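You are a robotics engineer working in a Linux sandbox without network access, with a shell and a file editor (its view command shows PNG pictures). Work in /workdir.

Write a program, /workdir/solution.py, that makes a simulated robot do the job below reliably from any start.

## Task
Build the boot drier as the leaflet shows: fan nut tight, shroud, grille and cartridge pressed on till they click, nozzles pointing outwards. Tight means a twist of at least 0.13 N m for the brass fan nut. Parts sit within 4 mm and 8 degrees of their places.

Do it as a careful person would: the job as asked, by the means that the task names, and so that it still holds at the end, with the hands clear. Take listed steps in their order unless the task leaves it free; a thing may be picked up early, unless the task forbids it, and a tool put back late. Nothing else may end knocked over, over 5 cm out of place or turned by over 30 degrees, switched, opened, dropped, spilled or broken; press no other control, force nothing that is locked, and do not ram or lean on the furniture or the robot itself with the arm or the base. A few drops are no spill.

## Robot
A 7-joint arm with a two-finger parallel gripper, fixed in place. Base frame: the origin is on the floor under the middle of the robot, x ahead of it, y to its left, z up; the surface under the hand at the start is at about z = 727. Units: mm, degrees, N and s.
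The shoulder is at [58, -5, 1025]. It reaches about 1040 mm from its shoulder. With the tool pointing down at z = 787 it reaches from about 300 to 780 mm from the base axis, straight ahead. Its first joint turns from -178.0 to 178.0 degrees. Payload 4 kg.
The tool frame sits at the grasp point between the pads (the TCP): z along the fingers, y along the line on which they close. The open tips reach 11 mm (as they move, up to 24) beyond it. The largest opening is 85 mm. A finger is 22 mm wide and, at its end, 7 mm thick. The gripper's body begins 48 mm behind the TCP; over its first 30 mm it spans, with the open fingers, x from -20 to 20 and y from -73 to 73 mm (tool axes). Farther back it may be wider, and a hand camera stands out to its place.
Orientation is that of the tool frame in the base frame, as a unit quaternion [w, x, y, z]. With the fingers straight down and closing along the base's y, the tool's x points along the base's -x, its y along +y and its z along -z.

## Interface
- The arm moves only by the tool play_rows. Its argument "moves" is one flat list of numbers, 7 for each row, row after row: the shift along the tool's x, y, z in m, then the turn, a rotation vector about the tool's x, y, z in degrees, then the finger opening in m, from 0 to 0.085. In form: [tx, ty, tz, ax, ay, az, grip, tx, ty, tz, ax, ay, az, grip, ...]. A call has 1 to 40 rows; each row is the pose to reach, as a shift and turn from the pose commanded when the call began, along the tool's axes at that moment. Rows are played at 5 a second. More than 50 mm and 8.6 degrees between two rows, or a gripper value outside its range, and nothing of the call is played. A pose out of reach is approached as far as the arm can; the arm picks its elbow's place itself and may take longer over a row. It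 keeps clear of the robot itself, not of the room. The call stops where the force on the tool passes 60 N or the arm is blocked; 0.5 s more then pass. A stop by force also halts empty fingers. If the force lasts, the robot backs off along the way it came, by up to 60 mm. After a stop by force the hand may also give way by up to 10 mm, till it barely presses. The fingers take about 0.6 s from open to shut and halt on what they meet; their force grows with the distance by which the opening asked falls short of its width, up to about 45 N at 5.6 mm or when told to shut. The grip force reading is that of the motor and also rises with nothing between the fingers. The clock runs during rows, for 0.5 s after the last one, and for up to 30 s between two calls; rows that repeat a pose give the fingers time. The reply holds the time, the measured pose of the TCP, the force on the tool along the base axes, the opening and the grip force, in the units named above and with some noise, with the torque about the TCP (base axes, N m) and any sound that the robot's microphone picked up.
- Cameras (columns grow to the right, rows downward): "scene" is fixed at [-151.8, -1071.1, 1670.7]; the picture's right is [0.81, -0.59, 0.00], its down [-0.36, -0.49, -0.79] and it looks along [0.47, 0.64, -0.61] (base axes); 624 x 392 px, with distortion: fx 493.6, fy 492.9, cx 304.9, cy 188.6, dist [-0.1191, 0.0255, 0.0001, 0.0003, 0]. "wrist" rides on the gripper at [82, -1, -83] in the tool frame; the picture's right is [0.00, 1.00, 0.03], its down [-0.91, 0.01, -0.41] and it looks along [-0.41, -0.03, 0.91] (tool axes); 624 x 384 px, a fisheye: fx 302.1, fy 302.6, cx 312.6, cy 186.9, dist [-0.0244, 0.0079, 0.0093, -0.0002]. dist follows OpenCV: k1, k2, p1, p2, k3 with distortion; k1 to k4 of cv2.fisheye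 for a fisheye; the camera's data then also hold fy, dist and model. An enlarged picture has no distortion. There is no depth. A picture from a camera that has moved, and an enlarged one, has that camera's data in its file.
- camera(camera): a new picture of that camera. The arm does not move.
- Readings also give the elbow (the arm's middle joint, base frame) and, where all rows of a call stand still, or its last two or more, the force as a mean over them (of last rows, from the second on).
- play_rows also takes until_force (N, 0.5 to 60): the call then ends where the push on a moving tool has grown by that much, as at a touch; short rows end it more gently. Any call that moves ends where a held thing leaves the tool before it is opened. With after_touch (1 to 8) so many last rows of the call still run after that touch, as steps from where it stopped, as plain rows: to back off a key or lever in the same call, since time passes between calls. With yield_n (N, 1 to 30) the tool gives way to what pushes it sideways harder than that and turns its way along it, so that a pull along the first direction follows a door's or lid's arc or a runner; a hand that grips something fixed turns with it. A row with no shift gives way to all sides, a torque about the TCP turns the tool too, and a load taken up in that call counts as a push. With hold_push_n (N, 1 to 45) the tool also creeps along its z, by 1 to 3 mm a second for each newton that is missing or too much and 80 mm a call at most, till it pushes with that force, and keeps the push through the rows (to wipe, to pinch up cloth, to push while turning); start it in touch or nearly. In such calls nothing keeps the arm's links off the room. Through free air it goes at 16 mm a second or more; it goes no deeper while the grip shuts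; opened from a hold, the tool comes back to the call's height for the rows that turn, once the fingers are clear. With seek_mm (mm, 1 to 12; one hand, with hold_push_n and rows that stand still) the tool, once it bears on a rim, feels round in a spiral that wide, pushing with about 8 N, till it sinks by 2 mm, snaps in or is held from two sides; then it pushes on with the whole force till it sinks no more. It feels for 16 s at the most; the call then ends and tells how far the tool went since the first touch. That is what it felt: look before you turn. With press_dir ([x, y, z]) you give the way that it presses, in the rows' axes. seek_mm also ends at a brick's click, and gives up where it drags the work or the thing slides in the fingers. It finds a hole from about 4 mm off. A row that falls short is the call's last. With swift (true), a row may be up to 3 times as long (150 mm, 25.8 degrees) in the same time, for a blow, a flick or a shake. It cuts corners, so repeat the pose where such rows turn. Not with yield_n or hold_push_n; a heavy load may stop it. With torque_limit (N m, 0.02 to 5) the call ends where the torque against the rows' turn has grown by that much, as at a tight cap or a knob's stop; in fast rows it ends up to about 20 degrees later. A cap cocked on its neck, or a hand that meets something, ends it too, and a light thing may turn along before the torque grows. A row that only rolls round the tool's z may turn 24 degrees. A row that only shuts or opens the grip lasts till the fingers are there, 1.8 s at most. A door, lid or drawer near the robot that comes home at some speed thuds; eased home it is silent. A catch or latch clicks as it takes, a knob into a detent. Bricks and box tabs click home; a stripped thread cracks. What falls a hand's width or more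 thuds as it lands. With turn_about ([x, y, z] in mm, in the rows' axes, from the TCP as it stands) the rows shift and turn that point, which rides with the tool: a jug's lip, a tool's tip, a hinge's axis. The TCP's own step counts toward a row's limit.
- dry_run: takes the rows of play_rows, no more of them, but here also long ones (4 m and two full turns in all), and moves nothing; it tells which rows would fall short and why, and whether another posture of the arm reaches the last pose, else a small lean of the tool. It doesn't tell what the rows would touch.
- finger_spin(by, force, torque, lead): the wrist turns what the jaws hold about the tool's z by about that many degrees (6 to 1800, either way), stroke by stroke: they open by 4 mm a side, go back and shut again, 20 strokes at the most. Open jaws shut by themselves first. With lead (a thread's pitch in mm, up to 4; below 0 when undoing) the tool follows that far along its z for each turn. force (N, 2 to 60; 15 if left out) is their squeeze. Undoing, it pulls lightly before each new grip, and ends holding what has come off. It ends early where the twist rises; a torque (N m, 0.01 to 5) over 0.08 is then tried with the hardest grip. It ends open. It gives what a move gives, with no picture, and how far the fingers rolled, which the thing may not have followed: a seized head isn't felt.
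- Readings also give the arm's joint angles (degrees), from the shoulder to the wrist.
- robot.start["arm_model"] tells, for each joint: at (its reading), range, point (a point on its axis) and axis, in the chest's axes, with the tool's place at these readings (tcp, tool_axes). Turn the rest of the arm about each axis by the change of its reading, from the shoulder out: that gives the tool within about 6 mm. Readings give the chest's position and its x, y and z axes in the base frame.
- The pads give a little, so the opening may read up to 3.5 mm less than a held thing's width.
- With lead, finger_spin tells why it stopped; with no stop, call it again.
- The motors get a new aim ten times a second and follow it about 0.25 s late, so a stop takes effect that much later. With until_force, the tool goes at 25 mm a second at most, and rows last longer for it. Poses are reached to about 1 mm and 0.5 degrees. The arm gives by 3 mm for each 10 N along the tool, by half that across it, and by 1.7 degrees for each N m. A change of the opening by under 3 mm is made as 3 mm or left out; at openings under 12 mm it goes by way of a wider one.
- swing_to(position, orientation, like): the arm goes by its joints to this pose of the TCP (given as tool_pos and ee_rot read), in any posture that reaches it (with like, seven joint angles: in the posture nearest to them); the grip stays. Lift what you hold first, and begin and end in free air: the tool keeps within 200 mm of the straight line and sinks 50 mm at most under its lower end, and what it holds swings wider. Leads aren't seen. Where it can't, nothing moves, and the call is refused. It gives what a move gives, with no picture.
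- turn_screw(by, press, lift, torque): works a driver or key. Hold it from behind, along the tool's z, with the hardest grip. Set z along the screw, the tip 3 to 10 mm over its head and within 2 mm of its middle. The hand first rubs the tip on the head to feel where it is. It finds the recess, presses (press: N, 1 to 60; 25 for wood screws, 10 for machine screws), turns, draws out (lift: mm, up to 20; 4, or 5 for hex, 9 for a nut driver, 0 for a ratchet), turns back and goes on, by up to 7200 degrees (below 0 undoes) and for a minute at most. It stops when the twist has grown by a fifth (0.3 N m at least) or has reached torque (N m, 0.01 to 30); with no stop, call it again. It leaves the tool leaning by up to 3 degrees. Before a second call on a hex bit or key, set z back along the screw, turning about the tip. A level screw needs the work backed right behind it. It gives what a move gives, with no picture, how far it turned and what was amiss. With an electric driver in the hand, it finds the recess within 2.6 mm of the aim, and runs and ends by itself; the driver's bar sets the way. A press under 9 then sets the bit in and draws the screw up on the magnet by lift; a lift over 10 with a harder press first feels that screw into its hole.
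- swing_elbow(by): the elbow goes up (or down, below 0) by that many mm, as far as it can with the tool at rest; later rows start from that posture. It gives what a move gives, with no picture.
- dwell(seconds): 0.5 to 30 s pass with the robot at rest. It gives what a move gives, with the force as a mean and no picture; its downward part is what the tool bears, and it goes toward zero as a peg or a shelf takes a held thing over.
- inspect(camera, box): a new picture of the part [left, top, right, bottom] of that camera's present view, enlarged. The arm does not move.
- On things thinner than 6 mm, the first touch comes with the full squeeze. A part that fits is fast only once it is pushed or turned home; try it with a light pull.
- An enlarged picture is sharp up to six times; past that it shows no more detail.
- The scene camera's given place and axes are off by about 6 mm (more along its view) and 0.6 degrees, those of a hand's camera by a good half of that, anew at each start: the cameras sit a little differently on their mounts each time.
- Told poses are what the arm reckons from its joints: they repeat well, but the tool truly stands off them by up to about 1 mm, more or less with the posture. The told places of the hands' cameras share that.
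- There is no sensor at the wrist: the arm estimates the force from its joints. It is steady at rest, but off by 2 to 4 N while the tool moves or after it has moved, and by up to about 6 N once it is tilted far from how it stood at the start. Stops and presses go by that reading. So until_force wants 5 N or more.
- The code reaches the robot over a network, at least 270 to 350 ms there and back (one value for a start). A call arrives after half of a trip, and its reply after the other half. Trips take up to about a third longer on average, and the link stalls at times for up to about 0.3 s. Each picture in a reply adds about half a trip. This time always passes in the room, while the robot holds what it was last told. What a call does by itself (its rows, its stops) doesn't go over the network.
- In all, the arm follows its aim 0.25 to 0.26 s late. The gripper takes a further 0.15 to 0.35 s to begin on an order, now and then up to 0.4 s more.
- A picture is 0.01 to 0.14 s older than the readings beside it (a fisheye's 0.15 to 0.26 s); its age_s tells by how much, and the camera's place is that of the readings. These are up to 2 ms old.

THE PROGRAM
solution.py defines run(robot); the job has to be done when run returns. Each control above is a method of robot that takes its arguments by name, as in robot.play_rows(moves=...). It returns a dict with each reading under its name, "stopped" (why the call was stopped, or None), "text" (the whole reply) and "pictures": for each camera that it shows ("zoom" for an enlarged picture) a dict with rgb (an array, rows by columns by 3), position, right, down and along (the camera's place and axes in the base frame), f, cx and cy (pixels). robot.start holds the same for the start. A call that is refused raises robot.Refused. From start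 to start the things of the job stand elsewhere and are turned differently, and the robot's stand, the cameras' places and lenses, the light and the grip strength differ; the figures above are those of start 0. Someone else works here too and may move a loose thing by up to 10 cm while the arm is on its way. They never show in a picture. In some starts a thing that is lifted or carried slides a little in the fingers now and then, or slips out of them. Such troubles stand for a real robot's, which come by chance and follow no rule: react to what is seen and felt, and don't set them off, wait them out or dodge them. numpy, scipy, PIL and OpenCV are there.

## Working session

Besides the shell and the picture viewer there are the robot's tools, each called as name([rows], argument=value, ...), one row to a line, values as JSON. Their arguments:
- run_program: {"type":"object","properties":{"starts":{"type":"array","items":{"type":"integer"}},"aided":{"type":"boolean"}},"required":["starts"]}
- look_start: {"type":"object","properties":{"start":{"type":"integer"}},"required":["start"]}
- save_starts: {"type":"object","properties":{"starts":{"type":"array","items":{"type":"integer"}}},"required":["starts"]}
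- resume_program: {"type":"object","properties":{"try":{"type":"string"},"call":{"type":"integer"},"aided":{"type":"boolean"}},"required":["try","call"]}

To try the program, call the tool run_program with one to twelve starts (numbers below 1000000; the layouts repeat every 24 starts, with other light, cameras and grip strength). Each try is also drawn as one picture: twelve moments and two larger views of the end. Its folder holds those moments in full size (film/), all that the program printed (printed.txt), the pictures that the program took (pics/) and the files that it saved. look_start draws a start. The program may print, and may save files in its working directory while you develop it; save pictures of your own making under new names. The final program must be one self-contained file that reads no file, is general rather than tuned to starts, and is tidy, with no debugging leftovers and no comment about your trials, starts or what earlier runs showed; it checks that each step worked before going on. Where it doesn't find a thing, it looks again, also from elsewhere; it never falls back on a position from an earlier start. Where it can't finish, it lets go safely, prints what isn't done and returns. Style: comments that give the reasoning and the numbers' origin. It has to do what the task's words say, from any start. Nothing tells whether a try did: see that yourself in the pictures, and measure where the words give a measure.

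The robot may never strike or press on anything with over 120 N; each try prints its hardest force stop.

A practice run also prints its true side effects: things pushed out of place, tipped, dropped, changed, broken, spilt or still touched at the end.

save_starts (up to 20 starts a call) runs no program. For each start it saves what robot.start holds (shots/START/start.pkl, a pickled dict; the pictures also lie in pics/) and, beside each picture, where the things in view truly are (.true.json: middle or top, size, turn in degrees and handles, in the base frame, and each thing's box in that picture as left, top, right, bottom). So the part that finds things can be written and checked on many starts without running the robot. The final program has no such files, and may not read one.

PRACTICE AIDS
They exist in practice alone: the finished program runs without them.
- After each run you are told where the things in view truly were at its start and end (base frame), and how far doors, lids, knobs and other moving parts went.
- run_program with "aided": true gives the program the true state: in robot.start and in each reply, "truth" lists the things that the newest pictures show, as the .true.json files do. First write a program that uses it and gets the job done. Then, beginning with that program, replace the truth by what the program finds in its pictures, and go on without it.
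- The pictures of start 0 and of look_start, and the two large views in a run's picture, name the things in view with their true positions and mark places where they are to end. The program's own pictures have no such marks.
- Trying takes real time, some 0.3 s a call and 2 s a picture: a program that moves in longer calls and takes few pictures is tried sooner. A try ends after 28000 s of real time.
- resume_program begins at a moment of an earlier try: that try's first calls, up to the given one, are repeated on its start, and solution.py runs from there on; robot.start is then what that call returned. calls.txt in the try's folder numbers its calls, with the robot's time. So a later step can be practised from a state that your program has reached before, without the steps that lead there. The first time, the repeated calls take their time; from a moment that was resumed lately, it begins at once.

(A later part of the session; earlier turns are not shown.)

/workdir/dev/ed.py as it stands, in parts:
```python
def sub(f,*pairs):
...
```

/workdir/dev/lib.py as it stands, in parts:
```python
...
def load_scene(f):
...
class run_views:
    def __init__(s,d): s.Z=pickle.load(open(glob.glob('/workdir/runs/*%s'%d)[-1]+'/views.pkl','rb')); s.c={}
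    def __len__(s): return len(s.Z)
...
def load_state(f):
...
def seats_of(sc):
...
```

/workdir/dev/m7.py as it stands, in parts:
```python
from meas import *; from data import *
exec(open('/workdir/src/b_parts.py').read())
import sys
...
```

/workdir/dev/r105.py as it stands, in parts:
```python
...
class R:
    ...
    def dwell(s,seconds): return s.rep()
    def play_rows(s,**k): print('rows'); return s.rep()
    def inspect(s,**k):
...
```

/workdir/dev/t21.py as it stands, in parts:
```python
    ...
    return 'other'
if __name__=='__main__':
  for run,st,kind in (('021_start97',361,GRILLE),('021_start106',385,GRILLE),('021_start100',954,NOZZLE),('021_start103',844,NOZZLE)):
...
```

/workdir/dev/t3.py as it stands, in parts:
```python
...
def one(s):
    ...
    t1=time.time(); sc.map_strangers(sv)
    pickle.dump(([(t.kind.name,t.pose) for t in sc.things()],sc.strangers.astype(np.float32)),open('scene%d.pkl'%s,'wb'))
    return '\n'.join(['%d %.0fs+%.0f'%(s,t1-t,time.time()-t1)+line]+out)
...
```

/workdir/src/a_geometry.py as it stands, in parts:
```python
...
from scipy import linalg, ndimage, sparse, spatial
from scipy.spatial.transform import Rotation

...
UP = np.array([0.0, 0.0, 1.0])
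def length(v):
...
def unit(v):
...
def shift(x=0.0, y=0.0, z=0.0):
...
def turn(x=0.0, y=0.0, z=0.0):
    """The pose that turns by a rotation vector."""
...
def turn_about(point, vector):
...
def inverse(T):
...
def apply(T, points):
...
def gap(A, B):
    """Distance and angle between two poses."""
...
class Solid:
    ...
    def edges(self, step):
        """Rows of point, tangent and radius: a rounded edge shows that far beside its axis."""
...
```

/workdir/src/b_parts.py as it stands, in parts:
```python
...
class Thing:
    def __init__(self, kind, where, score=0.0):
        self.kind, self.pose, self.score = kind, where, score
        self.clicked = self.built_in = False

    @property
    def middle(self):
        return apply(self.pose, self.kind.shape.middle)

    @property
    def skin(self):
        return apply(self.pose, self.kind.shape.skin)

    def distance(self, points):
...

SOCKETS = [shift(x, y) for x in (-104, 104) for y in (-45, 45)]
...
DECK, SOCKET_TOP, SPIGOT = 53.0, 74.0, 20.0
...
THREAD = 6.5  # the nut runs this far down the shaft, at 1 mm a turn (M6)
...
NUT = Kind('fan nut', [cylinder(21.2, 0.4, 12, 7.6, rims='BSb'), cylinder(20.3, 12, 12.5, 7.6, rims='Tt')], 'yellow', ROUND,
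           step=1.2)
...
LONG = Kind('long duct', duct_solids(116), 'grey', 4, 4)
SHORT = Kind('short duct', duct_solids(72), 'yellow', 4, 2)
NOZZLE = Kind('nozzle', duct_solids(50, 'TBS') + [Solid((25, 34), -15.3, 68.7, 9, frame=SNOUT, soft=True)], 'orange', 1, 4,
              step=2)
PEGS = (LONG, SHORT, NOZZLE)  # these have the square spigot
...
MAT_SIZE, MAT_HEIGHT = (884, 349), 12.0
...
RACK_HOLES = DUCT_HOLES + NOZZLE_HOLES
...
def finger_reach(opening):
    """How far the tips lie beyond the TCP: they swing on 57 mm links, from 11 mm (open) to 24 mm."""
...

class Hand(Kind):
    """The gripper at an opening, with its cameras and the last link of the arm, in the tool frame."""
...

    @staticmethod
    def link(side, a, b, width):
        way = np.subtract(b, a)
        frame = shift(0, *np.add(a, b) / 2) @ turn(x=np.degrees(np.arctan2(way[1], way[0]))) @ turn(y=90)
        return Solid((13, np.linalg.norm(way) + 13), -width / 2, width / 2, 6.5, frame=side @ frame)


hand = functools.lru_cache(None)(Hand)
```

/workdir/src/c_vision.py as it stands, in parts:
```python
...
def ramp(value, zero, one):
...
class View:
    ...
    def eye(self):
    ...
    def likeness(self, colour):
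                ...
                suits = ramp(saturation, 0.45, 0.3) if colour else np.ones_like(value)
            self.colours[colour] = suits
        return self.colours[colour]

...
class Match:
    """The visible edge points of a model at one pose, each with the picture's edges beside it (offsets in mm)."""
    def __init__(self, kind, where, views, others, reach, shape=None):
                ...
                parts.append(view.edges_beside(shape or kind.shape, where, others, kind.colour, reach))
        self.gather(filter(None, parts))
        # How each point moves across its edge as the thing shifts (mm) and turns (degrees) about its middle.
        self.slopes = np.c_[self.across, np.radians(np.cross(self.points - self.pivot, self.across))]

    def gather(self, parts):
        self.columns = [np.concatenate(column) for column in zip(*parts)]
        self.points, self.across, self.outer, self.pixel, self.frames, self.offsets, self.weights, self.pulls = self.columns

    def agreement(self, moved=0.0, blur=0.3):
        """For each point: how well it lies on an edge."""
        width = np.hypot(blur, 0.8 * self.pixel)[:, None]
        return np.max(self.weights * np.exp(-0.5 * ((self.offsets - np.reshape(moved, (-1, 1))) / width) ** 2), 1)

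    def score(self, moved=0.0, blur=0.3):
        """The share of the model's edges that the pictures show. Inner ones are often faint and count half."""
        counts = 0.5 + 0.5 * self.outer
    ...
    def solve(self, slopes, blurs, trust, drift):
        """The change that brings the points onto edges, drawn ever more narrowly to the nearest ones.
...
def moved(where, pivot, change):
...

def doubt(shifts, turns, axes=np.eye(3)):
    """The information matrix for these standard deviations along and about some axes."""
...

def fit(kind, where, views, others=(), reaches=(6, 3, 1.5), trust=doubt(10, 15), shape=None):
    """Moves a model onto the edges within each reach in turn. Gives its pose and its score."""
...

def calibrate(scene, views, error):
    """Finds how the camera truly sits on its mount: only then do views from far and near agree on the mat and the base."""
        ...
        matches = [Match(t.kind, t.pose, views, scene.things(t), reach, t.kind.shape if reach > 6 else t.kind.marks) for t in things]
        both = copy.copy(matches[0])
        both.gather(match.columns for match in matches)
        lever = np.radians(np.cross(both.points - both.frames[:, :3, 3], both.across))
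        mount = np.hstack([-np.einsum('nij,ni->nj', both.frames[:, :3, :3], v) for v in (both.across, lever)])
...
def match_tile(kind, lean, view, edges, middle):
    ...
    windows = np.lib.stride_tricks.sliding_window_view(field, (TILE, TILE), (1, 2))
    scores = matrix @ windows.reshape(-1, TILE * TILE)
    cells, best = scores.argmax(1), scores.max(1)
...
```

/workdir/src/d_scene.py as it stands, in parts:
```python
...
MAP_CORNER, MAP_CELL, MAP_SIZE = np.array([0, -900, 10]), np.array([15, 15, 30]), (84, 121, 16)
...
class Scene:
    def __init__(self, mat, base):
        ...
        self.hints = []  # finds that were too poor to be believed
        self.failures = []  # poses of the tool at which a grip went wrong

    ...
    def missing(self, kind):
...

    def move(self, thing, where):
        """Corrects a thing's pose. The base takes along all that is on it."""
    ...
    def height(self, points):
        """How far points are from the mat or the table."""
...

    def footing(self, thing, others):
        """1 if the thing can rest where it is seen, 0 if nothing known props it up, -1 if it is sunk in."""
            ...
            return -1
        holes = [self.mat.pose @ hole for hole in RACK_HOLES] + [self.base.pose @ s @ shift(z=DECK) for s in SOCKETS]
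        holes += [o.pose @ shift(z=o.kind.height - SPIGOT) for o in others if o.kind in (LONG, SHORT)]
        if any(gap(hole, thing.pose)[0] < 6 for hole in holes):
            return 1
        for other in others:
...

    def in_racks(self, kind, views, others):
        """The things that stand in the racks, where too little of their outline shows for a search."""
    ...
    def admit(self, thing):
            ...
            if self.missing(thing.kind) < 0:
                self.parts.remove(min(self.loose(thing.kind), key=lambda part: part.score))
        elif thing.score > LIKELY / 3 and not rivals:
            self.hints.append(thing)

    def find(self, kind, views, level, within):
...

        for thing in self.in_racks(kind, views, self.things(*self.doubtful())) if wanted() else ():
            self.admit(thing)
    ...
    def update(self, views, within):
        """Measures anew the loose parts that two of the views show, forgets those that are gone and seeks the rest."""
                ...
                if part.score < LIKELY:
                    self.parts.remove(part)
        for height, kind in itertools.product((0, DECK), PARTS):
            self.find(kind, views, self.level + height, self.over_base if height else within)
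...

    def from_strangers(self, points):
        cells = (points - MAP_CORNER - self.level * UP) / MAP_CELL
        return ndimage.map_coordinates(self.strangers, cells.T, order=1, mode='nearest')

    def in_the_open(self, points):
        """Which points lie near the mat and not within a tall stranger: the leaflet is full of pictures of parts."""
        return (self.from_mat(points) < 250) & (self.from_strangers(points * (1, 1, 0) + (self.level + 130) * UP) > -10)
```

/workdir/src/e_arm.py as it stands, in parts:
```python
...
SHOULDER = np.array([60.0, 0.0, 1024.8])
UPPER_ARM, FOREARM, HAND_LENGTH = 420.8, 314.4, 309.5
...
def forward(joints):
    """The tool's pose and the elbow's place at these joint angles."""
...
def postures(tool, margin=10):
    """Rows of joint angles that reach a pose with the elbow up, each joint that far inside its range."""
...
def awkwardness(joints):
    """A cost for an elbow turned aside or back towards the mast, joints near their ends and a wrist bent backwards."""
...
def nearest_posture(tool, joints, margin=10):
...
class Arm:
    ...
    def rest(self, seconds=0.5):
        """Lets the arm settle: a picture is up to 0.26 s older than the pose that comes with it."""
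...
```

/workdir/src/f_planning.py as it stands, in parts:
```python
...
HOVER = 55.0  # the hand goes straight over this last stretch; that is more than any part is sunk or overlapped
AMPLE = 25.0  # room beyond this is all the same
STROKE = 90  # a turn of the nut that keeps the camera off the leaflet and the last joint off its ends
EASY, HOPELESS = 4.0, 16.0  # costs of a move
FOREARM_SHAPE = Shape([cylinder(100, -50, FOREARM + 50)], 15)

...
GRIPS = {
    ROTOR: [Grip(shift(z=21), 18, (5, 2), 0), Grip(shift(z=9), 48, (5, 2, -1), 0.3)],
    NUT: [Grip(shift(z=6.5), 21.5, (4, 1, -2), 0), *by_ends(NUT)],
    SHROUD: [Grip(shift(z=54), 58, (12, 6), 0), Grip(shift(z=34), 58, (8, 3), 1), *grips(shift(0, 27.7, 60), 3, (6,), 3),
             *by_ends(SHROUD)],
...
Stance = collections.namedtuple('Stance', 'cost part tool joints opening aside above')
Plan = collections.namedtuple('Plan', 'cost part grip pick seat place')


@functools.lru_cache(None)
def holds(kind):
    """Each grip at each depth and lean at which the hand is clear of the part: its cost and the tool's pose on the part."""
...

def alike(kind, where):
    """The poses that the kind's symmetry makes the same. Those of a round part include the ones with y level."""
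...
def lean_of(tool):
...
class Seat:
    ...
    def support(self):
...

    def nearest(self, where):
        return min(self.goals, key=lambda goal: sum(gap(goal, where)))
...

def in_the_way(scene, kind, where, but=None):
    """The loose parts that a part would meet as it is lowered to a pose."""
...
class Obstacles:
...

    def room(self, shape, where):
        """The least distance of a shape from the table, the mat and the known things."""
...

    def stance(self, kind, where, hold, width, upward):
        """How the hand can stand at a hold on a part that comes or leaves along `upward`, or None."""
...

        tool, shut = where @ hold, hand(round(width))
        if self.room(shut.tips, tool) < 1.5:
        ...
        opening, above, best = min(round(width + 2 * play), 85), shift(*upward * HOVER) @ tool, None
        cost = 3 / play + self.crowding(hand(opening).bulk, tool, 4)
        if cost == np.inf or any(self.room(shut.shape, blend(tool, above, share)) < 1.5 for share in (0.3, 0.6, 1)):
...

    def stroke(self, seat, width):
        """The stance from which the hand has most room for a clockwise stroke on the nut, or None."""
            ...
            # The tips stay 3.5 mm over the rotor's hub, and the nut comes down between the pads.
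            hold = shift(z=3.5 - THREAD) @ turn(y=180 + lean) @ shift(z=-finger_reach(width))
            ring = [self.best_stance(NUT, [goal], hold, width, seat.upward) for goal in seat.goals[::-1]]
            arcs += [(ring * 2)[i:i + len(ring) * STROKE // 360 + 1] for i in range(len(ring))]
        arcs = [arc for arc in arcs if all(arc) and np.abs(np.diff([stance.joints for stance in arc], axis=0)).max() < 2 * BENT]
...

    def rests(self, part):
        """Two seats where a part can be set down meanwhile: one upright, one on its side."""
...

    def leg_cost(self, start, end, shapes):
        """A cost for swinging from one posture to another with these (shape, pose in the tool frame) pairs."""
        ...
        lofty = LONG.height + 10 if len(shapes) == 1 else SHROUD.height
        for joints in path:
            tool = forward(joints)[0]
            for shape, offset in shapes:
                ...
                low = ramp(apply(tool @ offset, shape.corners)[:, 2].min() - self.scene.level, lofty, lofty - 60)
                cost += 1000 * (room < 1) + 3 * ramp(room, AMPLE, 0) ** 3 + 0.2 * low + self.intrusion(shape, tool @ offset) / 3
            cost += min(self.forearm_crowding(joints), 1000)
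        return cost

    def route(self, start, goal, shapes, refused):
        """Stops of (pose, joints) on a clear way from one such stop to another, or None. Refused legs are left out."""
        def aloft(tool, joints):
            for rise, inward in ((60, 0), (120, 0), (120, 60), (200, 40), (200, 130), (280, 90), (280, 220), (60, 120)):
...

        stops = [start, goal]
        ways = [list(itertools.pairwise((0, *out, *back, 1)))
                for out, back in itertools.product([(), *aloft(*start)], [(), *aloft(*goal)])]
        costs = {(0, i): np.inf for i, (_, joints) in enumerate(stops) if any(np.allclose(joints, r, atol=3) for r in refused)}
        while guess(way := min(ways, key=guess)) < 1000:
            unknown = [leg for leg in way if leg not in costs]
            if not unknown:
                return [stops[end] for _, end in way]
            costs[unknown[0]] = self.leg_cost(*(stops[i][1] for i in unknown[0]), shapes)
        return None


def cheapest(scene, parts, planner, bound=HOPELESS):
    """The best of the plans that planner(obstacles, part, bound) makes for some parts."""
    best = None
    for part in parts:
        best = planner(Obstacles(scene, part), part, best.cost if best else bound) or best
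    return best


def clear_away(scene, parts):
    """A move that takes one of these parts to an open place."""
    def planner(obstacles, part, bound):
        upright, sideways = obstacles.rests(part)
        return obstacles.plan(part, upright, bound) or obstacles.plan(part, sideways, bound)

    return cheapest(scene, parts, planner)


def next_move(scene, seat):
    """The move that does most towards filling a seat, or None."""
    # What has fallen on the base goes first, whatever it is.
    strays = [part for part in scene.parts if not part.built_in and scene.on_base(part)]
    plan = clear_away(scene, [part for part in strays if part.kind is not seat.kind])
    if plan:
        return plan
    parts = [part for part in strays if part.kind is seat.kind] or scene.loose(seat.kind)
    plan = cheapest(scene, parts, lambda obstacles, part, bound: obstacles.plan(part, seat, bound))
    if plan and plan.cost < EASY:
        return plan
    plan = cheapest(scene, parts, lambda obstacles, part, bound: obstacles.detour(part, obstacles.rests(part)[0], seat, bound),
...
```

```bash
cd /workdir && sed -n '/#65[0-9] .*plan/,/#74[0-9] /p' runs/021_start100/out.txt | cut -c1-120 | grep -v built| head -34; awk '($1>=663 && $1<=666) || ($1>=686 && $1<=692)' runs/021_start100/moves.txt | sed "s/ T \[[^]]*\]//; s/play_rows//; s/'stops so far': '1'//" | cut -c1-220; cat dev/ed.py; sed -n '95,237p' src/a_geometry.py | grep -n "def \|class \|\"\"\""
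```

```text
#656 1476s/1491 plan nozzle 3.09 32 51.97 52.92 54 54 short duct
#662 1492s/1499 069_pick v100 0.57 [ 1.28 -0.17  0.01] 0.18
Trouble: the fingers did not get the nozzle
#681 1531s/1527 update 3 base 0.81 mat 0.68 noz 0.61 noz 0.61 noz 0.56 MISSING []
#681 1531s/1565 plan nozzle 5.09 32 52.45 52.92 54 54 short duct
#686 1572s/1581 070_pick v104 0.56 [ 0.19 -0.01  0.03] 0.2
Trouble: stopped in row 11: the arm was blocked; the commanded pose is now the measured one
#695 1593s/1606 held 0.74 0.74 [ 0.72 -0.08 -0.56] [ 0.16 -3.78 -0.48]
#695 1593s/1606 071_seat v105 0.28 [-1.18  3.    0.  ] [-0.04 -0.02 -0.83]
Trouble: the short duct is not where it was seen
#699 1602s/1617 held 0.61 0.61 [-0.45 -0.13  0.01] [-0.03 -0.21  0.11]
#699 1602s/1617 072_seat v106 0.4 [-0.49  5.58  0.02] [-0.   -0.   -0.94]
#703 1609s/1624 held 0.62 0.62 [ 0.05  0.06 -0.26] [-0.02 -0.13 -0.02]
#703 1609s/1625 073_seat v107 0.44 [ 1.49 -0.14  0.02] [-0.    0.    0.07]
Trouble: the nozzle did not go in
#711 1641s/1686 held 0.57 0.57 [-0.01  0.24 -0.18] [-0.08 -0.15  0.27]
#711 1641s/1686 074_seat v108 0.58 [-1.62 -0.24  0.  ] [-0.  -0.  -0.1]
#715 1649s/1696 held 0.56 0.56 [ 0.1  -0.39  0.09] [-0.05 -0.15  0.08]
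#715 1649s/1696 075_seat v109 0.52 [0.54 0.46 0.02] [-0.   -0.    0.05]
Trouble: the nozzle did not go in
#737 1719s/1791 update 3 base 0.81 mat 0.68 noz 0.59 MISSING []
#749 1741s/1804 base 0.35 [ 3.81  5.65 -4.89] [-2.04  0.54 -0.72]
663 1493.2  {} 1 [ 0.58  0.39  3.69 -0.02  0.15  0.08 54.  ] -> [646.5, -335.1, 825.0] F [2.5, 1.7, 0.6] 54.7 q [-49.  54.  -1.  90. -84.  44. 128.] {}
664 1496.2  {'until_force': 10} 11 [-0.    0.   52.25  0.    0.    0.   54.  ] -> [687.0, -325.0, 792.9] F [1.4, 2.0, 0.5] 54.4 q [-46.  60.  -2.  84. -86.  41. 127.] {}
665 1498.5  {} 1 [0. 0. 0. 0. 0. 0. 0.] -> [685.8, -323.0, 793.0] F [-1.1, 4.1, 3.7] 37.2 q [-46.  60.  -2.  85. -87.  41. 127.] {}
666 1499.5  {} 1 [ 0.54 -2.05 -0.6   0.17 -0.06  0.4   0.  ] -> [685.8, -323.0, 793.0] F [1.2, 1.1, 1.4] 37.2 q [-46.  60.  -2.  85. -87.  41. 127.] {}
687 1574.0  {} 1 [ 0.2  -0.08  2.87 -0.1  -0.05  0.17 54.  ] -> [645.3, -333.0, 824.1] F [1.7, 2.0, 1.3] 54.1 q [-48.  54.  -0.  92. -88.  44. 132.] {}
688 1577.1  {'until_force': 10} 11 [-0.   -0.   52.25  0.    0.    0.   54.  ] -> [685.7, -324.0, 792.0] F [1.3, 2.1, 1.0] 54.1 q [-45.  59.  -1.  86. -90.  41. 132.] {}
689 1579.1  {} 1 [0. 0. 0. 0. 0. 0. 0.] -> [684.8, -324.6, 792.2] F [-1.0, 2.3, 1.7] 32.5 q [-45.  59.  -1.  86. -90.  41. 131.] {}
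690 1582.6  {'until_force': 30} 11 [ 43.42  -1.67 -33.47   0.     0.     0.     0.  ] -> [674.8, -323.2, 798.2] F [-1.1, 2.1, 0.6] 32.0 q [-46.  58.  -1.  87. -87.  42. 127.] {'stopped': 'stopped in row 11: the arm was b
691 1585.7  {'until_force': 15} 3 [ 42.81  -3.91 -34.31   0.     0.     0.     0.  ] -> [673.7, -322.2, 849.4] F [0.8, 0.9, -1.1] 32.0 q [-45.  52.   1.  88. -83.  43. 120.] {}
692 1588.9 swing_to   -> [637.2, -304.9, 1050.0] F [1.4, 1.6, -1.2] 32.0 q [-47.  31.  -1.  86. -60.  51.  90.] {}
def sub(f,*pairs):
    p='/workdir/'+f; s=open(p).read()
    for a,b in zip(pairs[::2],pairs[1::2]):
        if isinstance(a,tuple):
            assert s.count(a[0])==1,(a[0],s.count(a[0])); i=s.index(a[0]); j=s.index(a[1],i+1) if a[1] else len(s); s=s[:i]+b+s[j:]
        else:
            assert s.count(a)==1,(a,s.count(a)); s=s.replace(a,b)
    open(p,'w').write(s)
7:def spaced(low, high, step):
12:class Solid:
13:    """A prism along z whose section is a rectangle with rounded corners (at most a circle).
18:    """
20:    def __init__(self, size, low, high, corner=0.0, bore=0.0, bore_corner=0.0, rims='TBStb',
29:    def own_distance(self, p):
30:        """Signed distance to the surface, for points in the solid's own frame."""
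31:        def beyond(u, v):
44:    def hides(self, points, eye, depth):
45:        """Which lines of sight from the points to the eye run more than `depth` into the solid."""
59:    def edges(self, step):
60:        """Rows of point, tangent and radius: a rounded edge shows that far beside its axis."""
80:    def hull(self):
81:        """The corners of a convex body that is nowhere more than 0.2 mm smaller than the solid."""
89:    def skin(self, step):
90:        """Points on the outer surface."""
102:def cylinder(diameter, low, high, bore=0.0, **more):
106:class Shape:
107:    """A rigid union of solids."""
109:    def __init__(self, solids, step=3.0):
121:    def distance(self, points):
124:    def hides(self, points, eye, depth=0.3):
133:    def contour(self, eye):
134:        """Points and tangents of the edges that an eye sees, all in the shape's frame."""
```

```bash
cd /workdir/dev && cat > e30.py <<'EOF'
from ed import sub
sub('src/c_vision.py',
"            self.colours[colour] = suits\n", "            self.colours = dict([*self.colours.items(), (colour, suits)][-2:])  # more would fill the memory\n",
("        self.gather(filter(None, parts))", "    def agreement"), '''        self.gather(filter(None, parts))

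    def gather(self, parts):
        self.columns = [np.concatenate(column) for column in zip(*parts)]
        self.points, self.across, self.outer, self.pixel, self.frames, self.offsets, self.weights, self.pulls = self.columns
        # How each point moves across its edge as the thing shifts (mm) and turns (degrees) about its middle.
        self.slopes = np.c_[self.across, np.radians(np.cross(self.points - self.pivot, self.across))]

    def joined(self, others):
        """This match and some others, as if all were of one thing."""
        whole = copy.copy(self)
        whole.gather(match.columns for match in (self, *others))
        return whole

''',
("def doubt(", "LEVEL ="), '''def doubt(shifts, turns, axes=np.eye(3), lever=(0, 0, 0)):
    """The information matrix for these standard deviations along and about some axes, at a lever from the middle."""
    there = np.eye(6)
    there[:3, 3:] = np.radians(np.cross(np.eye(3), lever)).T
    scaled = np.kron(np.eye(2), axes.T) @ there / np.r_[np.broadcast_to(shifts, 3), np.broadcast_to(turns, 3)][:, None]
    return scaled.T @ scaled


''',
("def fit(", "def calibrate"), '''def fit(kind, where, views, others=(), reaches=(6, 3, 1.5), trust=doubt(10, 15), shape=None, riders=()):
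    """Moves a model onto the edges within each reach in turn. Gives its pose and its score.

    `riders` are pairs of a kind and a pose on the model: things that move with it, and whose edges count too.
    """
    drift, score = np.zeros(6), 0.0
    for reach in reaches:
        group = [Thing(rider, where @ offset) for rider, offset in riders]
        match = Match(kind, where, views, [*others, *group], reach, shape).joined(
            Match(thing.kind, thing.pose, views, [Thing(kind, where), *others, *set(group) - {thing}], reach) for thing in group)
        change = match.solve(match.slopes, reach * np.array([0.5, 0.5, 0.4, 0.3, 0.25, 0.2, 0.15]), trust, drift)
        where, drift, score = moved(where, match.pivot, change), drift + change, match.score(match.slopes @ change)
    return where, score


''',
'''        both = copy.copy(matches[0])
        both.gather(match.columns for match in matches)
''','''        both = matches[0].joined(matches[1:])
''')

sub('src/d_scene.py',
"        self.failures = []", "        self.lost = []  # parts as they were last believed to be, before they went missing\n        self.failures = []",
"    def move(self, thing, where):", '''    def forget(self, part):
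        self.parts.remove(part)
        self.lost.append(part)

    def move(self, thing, where):''',
("    def footing(", '        """1 if'), '''    def holes(self, things):
        """The poses in which a spigot can stand: in the racks, in the base's sockets and in the ducts among these things."""
        return [*(self.mat.pose @ RACK_HOLES), *(self.base.pose @ SOCKETS @ shift(z=SOCKET_TOP - SPIGOT)),
                *(duct.pose @ shift(z=duct.kind.height - SPIGOT) for duct in things if duct.kind in (LONG, SHORT))]

    def footing(self, thing, others):
''',
("        holes = [self.mat.pose @ hole for", "            return 1"), "        if any(gap(hole, thing.pose)[0] < 6 for hole in self.holes(others)):\n",
("    def in_racks(", "            scores = "), '''    def in_holes(self, kind, views, others):
        """The things that stand in holes, where too little of their outline shows for a search."""
        for hole in self.holes(others) if kind in PEGS else ():
            poses = [hole @ turn(z=90 * k) for k in range(4 // kind.folds)]
''',
"self.in_racks(", "self.in_holes(",
'''                self.parts.remove(min(self.loose(thing.kind), key=lambda part: part.score))
''','''                self.parts.remove(min(self.loose(thing.kind), key=lambda part: part.score))
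            self.lost = [part for part in self.lost if self.missing(part.kind)]
''',
'''                    self.parts.remove(part)
''','''                    self.forget(part)
''',
("    def from_strangers", "    def in_the_open"), '''    def from_strangers(self, points):
        """How far points are from where something may be. A lost part counts as long as it is not found elsewhere."""
        cells = (points - MAP_CORNER - self.level * UP) / MAP_CELL
        mapped = ndimage.map_coordinates(self.strangers, cells.T, order=1, mode='nearest')
        return np.min([mapped, *(part.distance(points) for part in self.lost)], 0)

''',
"* UP) > -10)", "* UP) > -13)")

sub('src/f_planning.py',
"EASY, HOPELESS = 4.0, 16.0  # costs of a move", "MOVE, EASY, HOPELESS = 1.0, 4.5, 24.0  # costs of taking a part at all, and of its whole way",
("@functools.lru_cache(None)\ndef holds", "def alike"), '''def between_pads(kind, hold, width):
    """The y, in the tool frame, of a part's points that lie well within the pads."""
    x, y, z = apply(inverse(hold), kind.shape.skin).T
    return y[(np.abs(x) < 10) & (np.abs(z - finger_reach(width) + 20) < 18.5)]


def tightness(kind, hold, width):
    """A cost for a hand that comes close to the part elsewhere than with its pads."""
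    skin = apply(inverse(hold), kind.shape.skin)
    if hand(round(width + 5)).shape.distance(skin).min() < 1.5:
        return np.inf
    return 2 * ramp(hand(round(width + 12)).shape.distance(skin).min(), 5.5, 1.5)


@functools.lru_cache(None)
def holds(kind):
    """Each grip at each depth and lean at which the pads lie on the part's widest stretch."""
    found = []
    for grip, lean in itertools.product(GRIPS[kind], np.arange(-180, 180, 7.5)):
        for depth in grip.depths:
            tool = grip.frame @ turn(y=180 + lean) @ shift(z=depth - finger_reach(grip.width))
            y = between_pads(kind, tool, grip.width)
            if grip.width < 6 or all(np.any(np.abs(side * y - grip.width / 2) < 0.7) for side in (1, -1)):
                found.append(Hold(grip.cost + (grip.depths[0] - depth) / 8 + tightness(kind, tool, grip.width), tool, grip.width))
    return [hold for hold in found if hold.cost < np.inf]


@functools.lru_cache(None)
def skewed_holds(kind):
    """Holds with the pads askew, so that they pinch the part by two edges. That will do to fetch it."""
    found = []
    for hold, skew in itertools.product(holds(kind)[::1 + len(holds(kind)) // 500], (-24, -12, 12, 24)):
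        tool = hold.tool @ turn_about(pinch(hold.width), (skew, 0, 0))
        y = np.r_[0, between_pads(kind, tool, hold.width)]
        tool, width = tool @ shift(y=(y.max() + y.min()) / 2), np.ptp(y)
        if 0.95 * hold.width < width < min(hold.width + 10, 72):
            found.append(Hold(hold.cost + 2 + abs(skew) / 8 + tightness(kind, tool, width), tool, width))
    return [hold for hold in found if hold.cost < np.inf]


''',
"Plan = collections.namedtuple('Plan', 'cost part grip pick seat place')",
'''Hold = collections.namedtuple('Hold', 'cost tool width')  # with the tool's pose in the part's frame
Plan = collections.namedtuple('Plan', 'cost part hold pick seat place')  # one move, with the cost of those to follow''',
"    def nearest(self, where):", '''    @property
    def place(self):
        """Where its part is going to be, even if the seat under it is empty yet."""
        return (self.support.pose if self.support else self.under.place) @ self.offsets[0]

    def nearest(self, where):''',
("def in_the_way", "    def room("), '''def cheapest_way(guesses, price, bound, patience):
    """The cost and the nodes of the cheapest way from node 0 to node 1; no nodes if it costs more than the bound.

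    `guesses` maps each leg, a rising pair of nodes, to the least that it can cost. Its true price takes long to
    work out, so that is asked only for the way that looks best. With each `patience` of prices asked, the legs
    that are still unknown are taken to cost 1 more.
    """
    number = {leg: n for n, leg in enumerate(guesses)}
    ends, costs = np.array(list(guesses), int).reshape(-1, 2).T, np.array(list(guesses.values()), float)
    unknown, size = np.ones(len(costs), bool), ends.max(initial=1) + 1
    while True:
        graph = sparse.csr_matrix((costs + unknown * np.sum(~unknown) / patience, ends), (size, size))
        totals, onward = csgraph.dijkstra(graph, False, 1, True, limit=bound)
        if totals[0] > bound:
            return np.inf, []
        way = [0]
        while way[-1] != 1:
            way.append(onward[way[-1]])
        legs = [number[min(leg), max(leg)] for leg in itertools.pairwise(way)]
        # The two end legs fail most often.
        leg = next((leg for leg in (legs[0], *legs[::-1]) if unknown[leg]), None)
        if leg is None:
            return totals[0], way
        costs[leg], unknown[leg] = price(*ends[:, leg]), False


class Obstacles:
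    """All that the arm has to keep clear of, but for some things, and with some more."""

    def __init__(self, scene, *but, more=()):
        points = np.vstack([thing.skin for thing in (*scene.things(*but), *more)])
        self.scene, self.points, self.stances = scene, points[scene.height(points) > 1], {}

''',
("    @staticmethod\n    def choices", "    def stroke("), '''    @staticmethod
    def slant(tools):
        """A cost for a hand that leans, for one finger being lower than the other, and for a camera too low to see much."""
        cost = (lean_of(tools) / 60) ** 2 + 4 * tools[..., 2, 1] ** 2 + 3 * ramp(tools[..., 2, 0], -0.4, -0.9) ** 2
        return np.where(lean_of(tools) < 82, cost, np.inf)

    def least_cost(self, tools):
        """What stances at these poses of the tool cost at least. No stance has more play than that of 0.3."""
        wrists = tools[..., :3, 3] - HAND_LENGTH * tools[..., :3, 2]
        lowest = tools[..., 2, 3] + np.min(tools[..., 2, :3] @ HAND_HULL.T, -1)
        possible = (length(wrists - SHOULDER) < UPPER_ARM + FOREARM - 4) & (lowest > self.scene.level - MAT_HEIGHT)
        return np.where(possible, self.slant(tools) + 0.3, np.inf)

    def best_stance(self, kind, poses, hold, upward):
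        """The cheapest stance at one of these poses of a part, or None."""
        key, tools = (np.asarray(poses).tobytes(), hold.tool.tobytes()), np.asarray(poses) @ hold.tool
        if key not in self.stances:
            best, costs = None, self.least_cost(tools)
            costs += [awkwardness(postures(tool)).min(initial=np.inf) if cost < np.inf else 0 for tool, cost in zip(tools, costs)]
            for i in np.argsort(costs):
                if costs[i] < (best.cost - 0.1 if best else np.inf):
                    stance = self.stance(kind, poses[i], hold, upward)
                    best = stance if stance and (not best or stance.cost < best.cost) else best
            self.stances[key] = best
        return self.stances[key]

    def plan(self, part, seat, rests=(), bound=HOPELESS, held=None, more_holds=()):
        """The first move on the cheapest way of a part to a seat, with new grips at these rests where that pays, or None.

        With no seat the way ends at a handy rest. `held` is the hold that the hand has on the part already.
        """
        def stance(place, hold):
            return self.best_stance(part.kind, places[place].goals, choice[hold - len(places)], places[place].upward if place else UP)

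        def price(place, hold):
            if hold < len(places) or held and not place:
                return guesses[place, hold]
            return stance(place, hold).cost + halves[hold - len(places)] if stance(place, hold) else np.inf

        # The nodes are the places, then the holds; a move is two legs.
        places, choice = [Seat(part.kind, part, [np.eye(4)]), seat, *rests], [*filter(None, [held]), *holds(part.kind), *more_holds]
        tools, halves = np.array([hold.tool for hold in choice]), np.array([hold.cost + MOVE for hold in choice]) / 2
        guesses = {(0, len(places)): MOVE / 2} if held else {}
        for i, place in enumerate(places):
            if place and (i or not held):
                costs = self.least_cost(place.goals[:, None] @ tools).min(0) + halves
                guesses.update({(i, len(places) + k): costs[k] for k in np.flatnonzero(costs < bound)})
            if i > 1 and not seat:
                guesses[1, i] = self.remoteness(place.goals[0] @ shift(*part.kind.shape.middle))
        cost, way = cheapest_way(guesses, price, bound, 250)
        if not way:
            return None
        pick = None if held else stance(0, way[1])
        return Plan(cost, part, choice[way[1] - len(places)], pick, places[way[2]], stance(way[2], way[1]))

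    def remoteness(self, where):
        """A cost for a place being close to the base, or far from the 560 mm at which the arm has most choice."""
        return 0.1 + ((length(where[:2, 3]) - 560) / 140) ** 2 + 3 * ramp(self.scene.base.distance(where[:3, 3]), 130, 30) ** 2

''',
"    def stance(self, kind, where, hold, width, upward):", "    def stance(self, kind, where, hold, upward):",
"        tool, shut = where @ hold, hand(round(width))", "        tool, width, shut = where @ hold.tool, hold.width, hand(round(hold.width))",
"        cost = 3 / play + self.crowding(", "        cost = 3 / play + self.slant(tool) + self.crowding(",
'''            hold = shift(z=3.5 - THREAD) @ turn(y=180 + lean) @ shift(z=-finger_reach(width))
            ring = [self.best_stance(NUT, [goal], hold, width, seat.upward) for goal in seat.goals[::-1]]
''','''            hold = Hold(0, shift(z=3.5 - THREAD) @ turn(y=180 + lean) @ shift(z=-finger_reach(width)), width)
            ring = [self.best_stance(NUT, [goal], hold, seat.upward) for goal in seat.goals[::-1]]
''',
("    def rests(", "    def leg_cost"), '''    def rests(self, part, spare=()):
        """Seats where a part can be set down meanwhile, upright or on its side, clear of some things that are to come."""
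        scene, kind = self.scene, part.kind
        grid = np.array(list(itertools.product(range(-390, 391, 30), range(-120, 121, 30), [0])))
        points = apply(scene.mat.pose, grid)
        taken = np.vstack([self.points, *(thing.skin for thing in spare)])
        room = spatial.cKDTree(taken[scene.height(taken) < LONG.height + AMPLE, :2]).query(points[:, :2])[0]
        costs = [self.remoteness(shift(*point)) for point in points] - np.minimum(room, 110) / 25 + length(points - part.middle) / 500
        spots = []
        for i in np.argsort(costs):
            if room[i] > kind.shape.radius + 8 and len(spots) < 3 and all(length(grid[i] - spot) > 80 for spot in spots):
                spots.append(grid[i])
        faces = [turn(z=yaw) @ side for yaw in range(0, 360, 30) for side in ([turn(x=90), turn(x=-90)] if kind is NOZZLE else [turn(y=90)])]
        if kind in PEGS:  # these stand firmly only in a rack
            seats = [Seat(kind, scene.mat, [hole @ turn(z=yaw)], 18) for hole in RACK_HOLES for yaw in range(0, 360 // kind.folds, 90)]
        else:
            seats, faces = [], [turn(z=yaw) for yaw in range(0, 180, 30 if kind.folds else 180)] + faces
        for spot, face in itertools.product(spots, faces):
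            offset = shift(*spot) @ face @ shift(*-kind.shape.middle)
            seats.append(Seat(kind, scene.mat, [shift(z=-apply(offset, kind.shape.corners)[:, 2].min()) @ offset]))
        things = Obstacles(scene, part, scene.mat, more=spare)
        return [seat for seat in seats if all(things.room(kind.shape, shift(z=height) @ seat.place) > 4 for height in (5, 30, HOVER))]

''',
"                cost += 1000 * (room < 1) + 3 * ramp(", "                cost += (np.inf if room < 1 else 0) + 3 * ramp(",
'''            cost += min(self.forearm_crowding(joints), 1000)
''','''            cost += self.forearm_crowding(joints)
            if cost == np.inf:
                break
''',
"        for joints in path:\n            tool = forward(joints)[0]", "        for joints in sorted(path, key=lambda joints: np.sum(joints) % 1):  # out of order, a clash shows sooner\n            tool = forward(joints)[0]",
("        def aloft(tool, joints):", ""), '''        stops = [start, goal]
        for (tool, joints), (rise, inward, aside) in itertools.product((start, goal), DETOURS):
            outward = unit(tool[:3, 3] * (1, 1, 0))
            stop = shift(*rise * UP - inward * outward + aside * np.cross(UP, outward)) @ tool
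            near = nearest_posture(stop, joints)
            if near is not None and near[1] > -10 and self.leg_cost(near, near, shapes) < np.inf:
                stops.append((stop, near))
        guesses = {(i, k): 0.5 + gap(a[0], b[0])[0] / 1000 + np.abs(a[1] - b[1]).max() / 600
                   for (i, a), (k, b) in itertools.combinations(enumerate(stops), 2)
                   if i or not any(np.allclose(b[1], joints, atol=3) for joints in refused)}
        _, way = cheapest_way(guesses, lambda i, k: self.leg_cost(stops[i][1], stops[k][1], shapes), 200, 6)
        return [stops[i] for i in way[1:]]


def cheapest(scene, parts, planner, bound=HOPELESS):
    """The best of the plans that planner(obstacles, part, bound) makes for some parts."""
    best = None
    for part in parts:
        best = planner(Obstacles(scene, part), part, best.cost - 0.2 if best else bound) or best
    return best


def clear_away(scene, parts, spare=(), depth=2):
    """A move that takes one of these parts to a handy place, or else a part that is in the way of that; or None."""
    def fetch(obstacles, part, bound):
        return obstacles.plan(part, None, Obstacles(scene, part).rests(part, spare), bound, more_holds=more_holds(part.kind))

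    loose = [part for part in scene.parts if not part.built_in]
    for more_holds in (lambda kind: (), skewed_holds):
        plan = cheapest(scene, parts, fetch)
        for part in parts if depth else ():
            wish = None if plan else fetch(Obstacles(scene, *loose), part, HOPELESS)
            if wish:
                hands = [Thing(hand(wish.pick.opening), tool) for tool in (wish.pick.tool, wish.pick.aside, wish.pick.above)]
                in_the_way = [other for other in loose if other is not part and min(h.distance(other.skin).min() for h in hands) < 6]
                plan = clear_away(scene, in_the_way, [*spare, *hands], depth - 1)
        if plan:
            return plan
    return None


def next_move(scene, seats):
    """The move that does most towards filling the first of these empty seats, or None."""
    def direct(obstacles, part, bound):
        return obstacles.plan(part, seat, (), bound)

    def roundabout(obstacles, part, bound):
        return obstacles.plan(part, seat, obstacles.rests(part), bound)

    seat, loose = seats[0], [part for part in scene.parts if not part.built_in]
    # What has fallen on the base goes first, whatever it is.
    strays = list(filter(scene.on_base, loose))
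    plan = clear_away(scene, [part for part in strays if part.kind is not seat.kind])
    # Before the ducts stand, what they would cut off from the hand is fetched from behind them.
    for part in loose if seat.kind is LONG else ():
        coming = [Thing(later.kind, later.place) for later in seats if PEGS.index(later.kind) <= PEGS.index(part.kind)]
        if not (plan or part.fetched or Obstacles(scene, *loose, more=coming).plan(part, Seat(part.kind, part, [np.eye(4)]), (), EASY + 1)):
            plan, part.fetched = clear_away(scene, [part], coming), True
    if plan:
        return plan
    parts = [part for part in strays if part.kind is seat.kind] or scene.loose(seat.kind)
    return cheapest(scene, parts, direct, EASY) or cheapest(scene, parts, roundabout) or clear_away(scene, parts)
''',
'or None. Refused legs are left out."""', 'or none. Refused legs are left out."""',
"FOREARM_SHAPE =", '''# Where a way may pass near each of its ends: so far higher, nearer to the robot and to its left.
DETOURS = [(30, 0, 0), (70, 0, 0), (130, 0, 0), (120, 60, 0), (200, 40, 0), (200, 130, 0), (280, 90, 0), (280, 220, 0), (50, 120, 0),
           *((rise, inward, side * aside) for rise, inward, aside in ((30, 0, 90), (130, 30, 130), (260, 90, 130)) for side in (1, -1))]
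FOREARM_SHAPE =''')
sub('src/a_geometry.py', "from scipy.spatial.transform", "from scipy.sparse import csgraph\nfrom scipy.spatial.transform")
sub('src/b_parts.py', "self.clicked = self.built_in = False", "self.clicked = self.built_in = self.fetched = False",
"class Hand(Kind):", '''def pinch(opening):
    """The point of the tool frame about which a part is held."""
    return (finger_reach(opening) - 8) * UP


class Hand(Kind):''',
"hand = functools.lru_cache(None)(Hand)\n", "hand = functools.lru_cache(None)(Hand)\nHAND_HULL = hand(0).bulk.corners[spatial.ConvexHull(hand(0).bulk.corners).vertices]\n")
EOF
python e30.py && cat > t5.py <<'EOF'
from lib import *
def play(sc,out,seats=None):
    t=time.time(); seats=seats or leaflet(sc.base); moves=0
    for i,seat in enumerate(seats):
        if seat.part: continue
        out+=' %s:'%seat.kind.name.replace('fan ','')[:3]; p=None
        for n in range(12):
            if not sc.loose(seat.kind): out+='?'; break
            t1=time.time(); b=next_move(sc,seats[i:]); moves+=1
            if not b: out+='NONE'; break
            if b.cost>3.2 or b.seat is not seat: out+='%s%.1f/%.0f/%.0f%s%s%s'%('' if b.part.kind is seat.kind else '('+b.part.kind.name[:3]+')',b.cost,lean_of(b.pick.tool),lean_of(b.place.tool),'S' if b.hold.width%.1>1e-6 and not any(b.hold is h for h in holds(b.part.kind)) else '','[%.0fs]'%(time.time()-t1) if time.time()-t1>30 else '','' if b.seat is seat else '>')
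            b.part.pose=b.place.part
            if b.seat is seat: p=b.part; break
        else: out+='LOOP'
        p=p or (sc.loose(seat.kind) or [None])[0]
        if p is None: p=Thing(seat.kind,None); sc.parts.append(p)
        p.pose=seat.goals[0]; seat.fill(p)
        if seat.kind is NUT:
            st=Obstacles(sc,p).stroke(seat,21.5)
            if not st or st.cost>2: out+='stroke:%s'%(st and '%.1f/%.0f'%(st.cost,lean_of(st.tool)))
        if out.endswith(':'): out=out[:-5]
    return out+' | %d moves %.0fs'%(moves,time.time()-t)
def one(s):
    if ':' in s:
        r,n=s.split(':'); d=glob.glob('/workdir/runs/*'+r)[-1]; n=n or min(int(f.split('state')[-1][:-4]) for f in glob.glob(d+'/state*'))
        sc=load_state(d+'/state%s.pkl'%n); return play(sc,s,seats_of(sc))
    s=int(s); sc=load_scene('scene%d.pkl'%s)
    if s>100: sc.strangers[:]=100
    for p in sc.loose(NUT): p.pose=shift(*p.middle)@shift(z=-6.25)
    return play(sc,'%d'%s)
if __name__=='__main__':
    from multiprocessing import Pool
    t=time.time(); print({k.name[:7]:(len(holds(k)),len(skewed_holds(k))) for k in GRIPS},time.time()-t,flush=True)
    for r in Pool(2).imap(one,sys.argv[1:]): print(r,flush=True)
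EOF
ls scene*.pkl | tr '\n' ' '; OMP_NUM_THREADS=1 timeout 570 python t5.py 021_start97: 021_start106: 021_start100: 021_start103: 021_start101: 021_start104:
```

```text
scene124.pkl scene125.pkl scene126.pkl scene127.pkl scene128.pkl scene129.pkl scene130.pkl scene131.pkl scene132.pkl scene133.pkl scene134.pkl scene135.pkl scene136.pkl scene137.pkl scene138.pkl scene139.pkl scene140.pkl scene141.pkl scene142.pkl scene143.pkl scene144.pkl scene145.pkl scene146.pkl scene147.pkl scene24.pkl scene25.pkl scene27.pkl scene29.pkl scene31.pkl scene32.pkl scene34.pkl scene46.pkl {'fan rot': (148, 504), 'fan nut': (322, 1168), 'shroud': (366, 708), 'filter': (123, 332), 'cartrid': (384, 1504), 'grille': (186, 624), 'drip di': (522, 726), 'long du': (250, 710), 'short d': (425, 742), 'nozzle': (1838, 1442)} 19.945189237594604
021_start97: car:4.9/18/72 gri:(noz)1.9/12/15> dri:6.9/14/18 dri:5.7/8/3 noz:5.4/52/48 noz:4.7/23/63 noz:5.0/23/63 | 21 moves 35s
021_start106: car:7.3/7/0>3.8/22/67 gri:(noz)3.1/3/0> dri:3.7/8/6 noz:3.8/28/29 noz:3.4/19/21 noz:4.3/15/75 | 22 moves 23s
021_start100: car:7.8/18/75> gri:3.4/45/45 lon:(noz)4.8/30/30> noz:5.2/52/52 noz:5.2/30/60 noz:6.5/22/67> noz:6.2/15/75> | 24 moves 28s
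021_start103: car:7.0/7/0>3.7/22/67 dri:6.7/23/22 lon:(noz)6.5/24/25S> noz:4.1/6/45 noz:5.0/21/67 noz:5.1/30/60 | 22 moves 31s
021_start101: car:3.9/23/67 dri:4.9/15/14 noz:6.4/23/68> noz:6.7/30/60> noz:7.2/37/52> noz:6.8/15/15>4.5/15/75 | 24 moves 31s
021_start104: car:9.1/7/7>5.6/30/60> dri:6.2/38/37 dri:6.3/7/4 lon:7.1/30/30>4.1/30/60 sho:7.7/46/45>4.3/15/72 noz:4.5/21/64 noz:7.7/3/0>6.0/52/49 noz:3.7/13/45 noz:14.4/22/23>12.0/37/52>7.8/75/75 | 27 moves 98s
```

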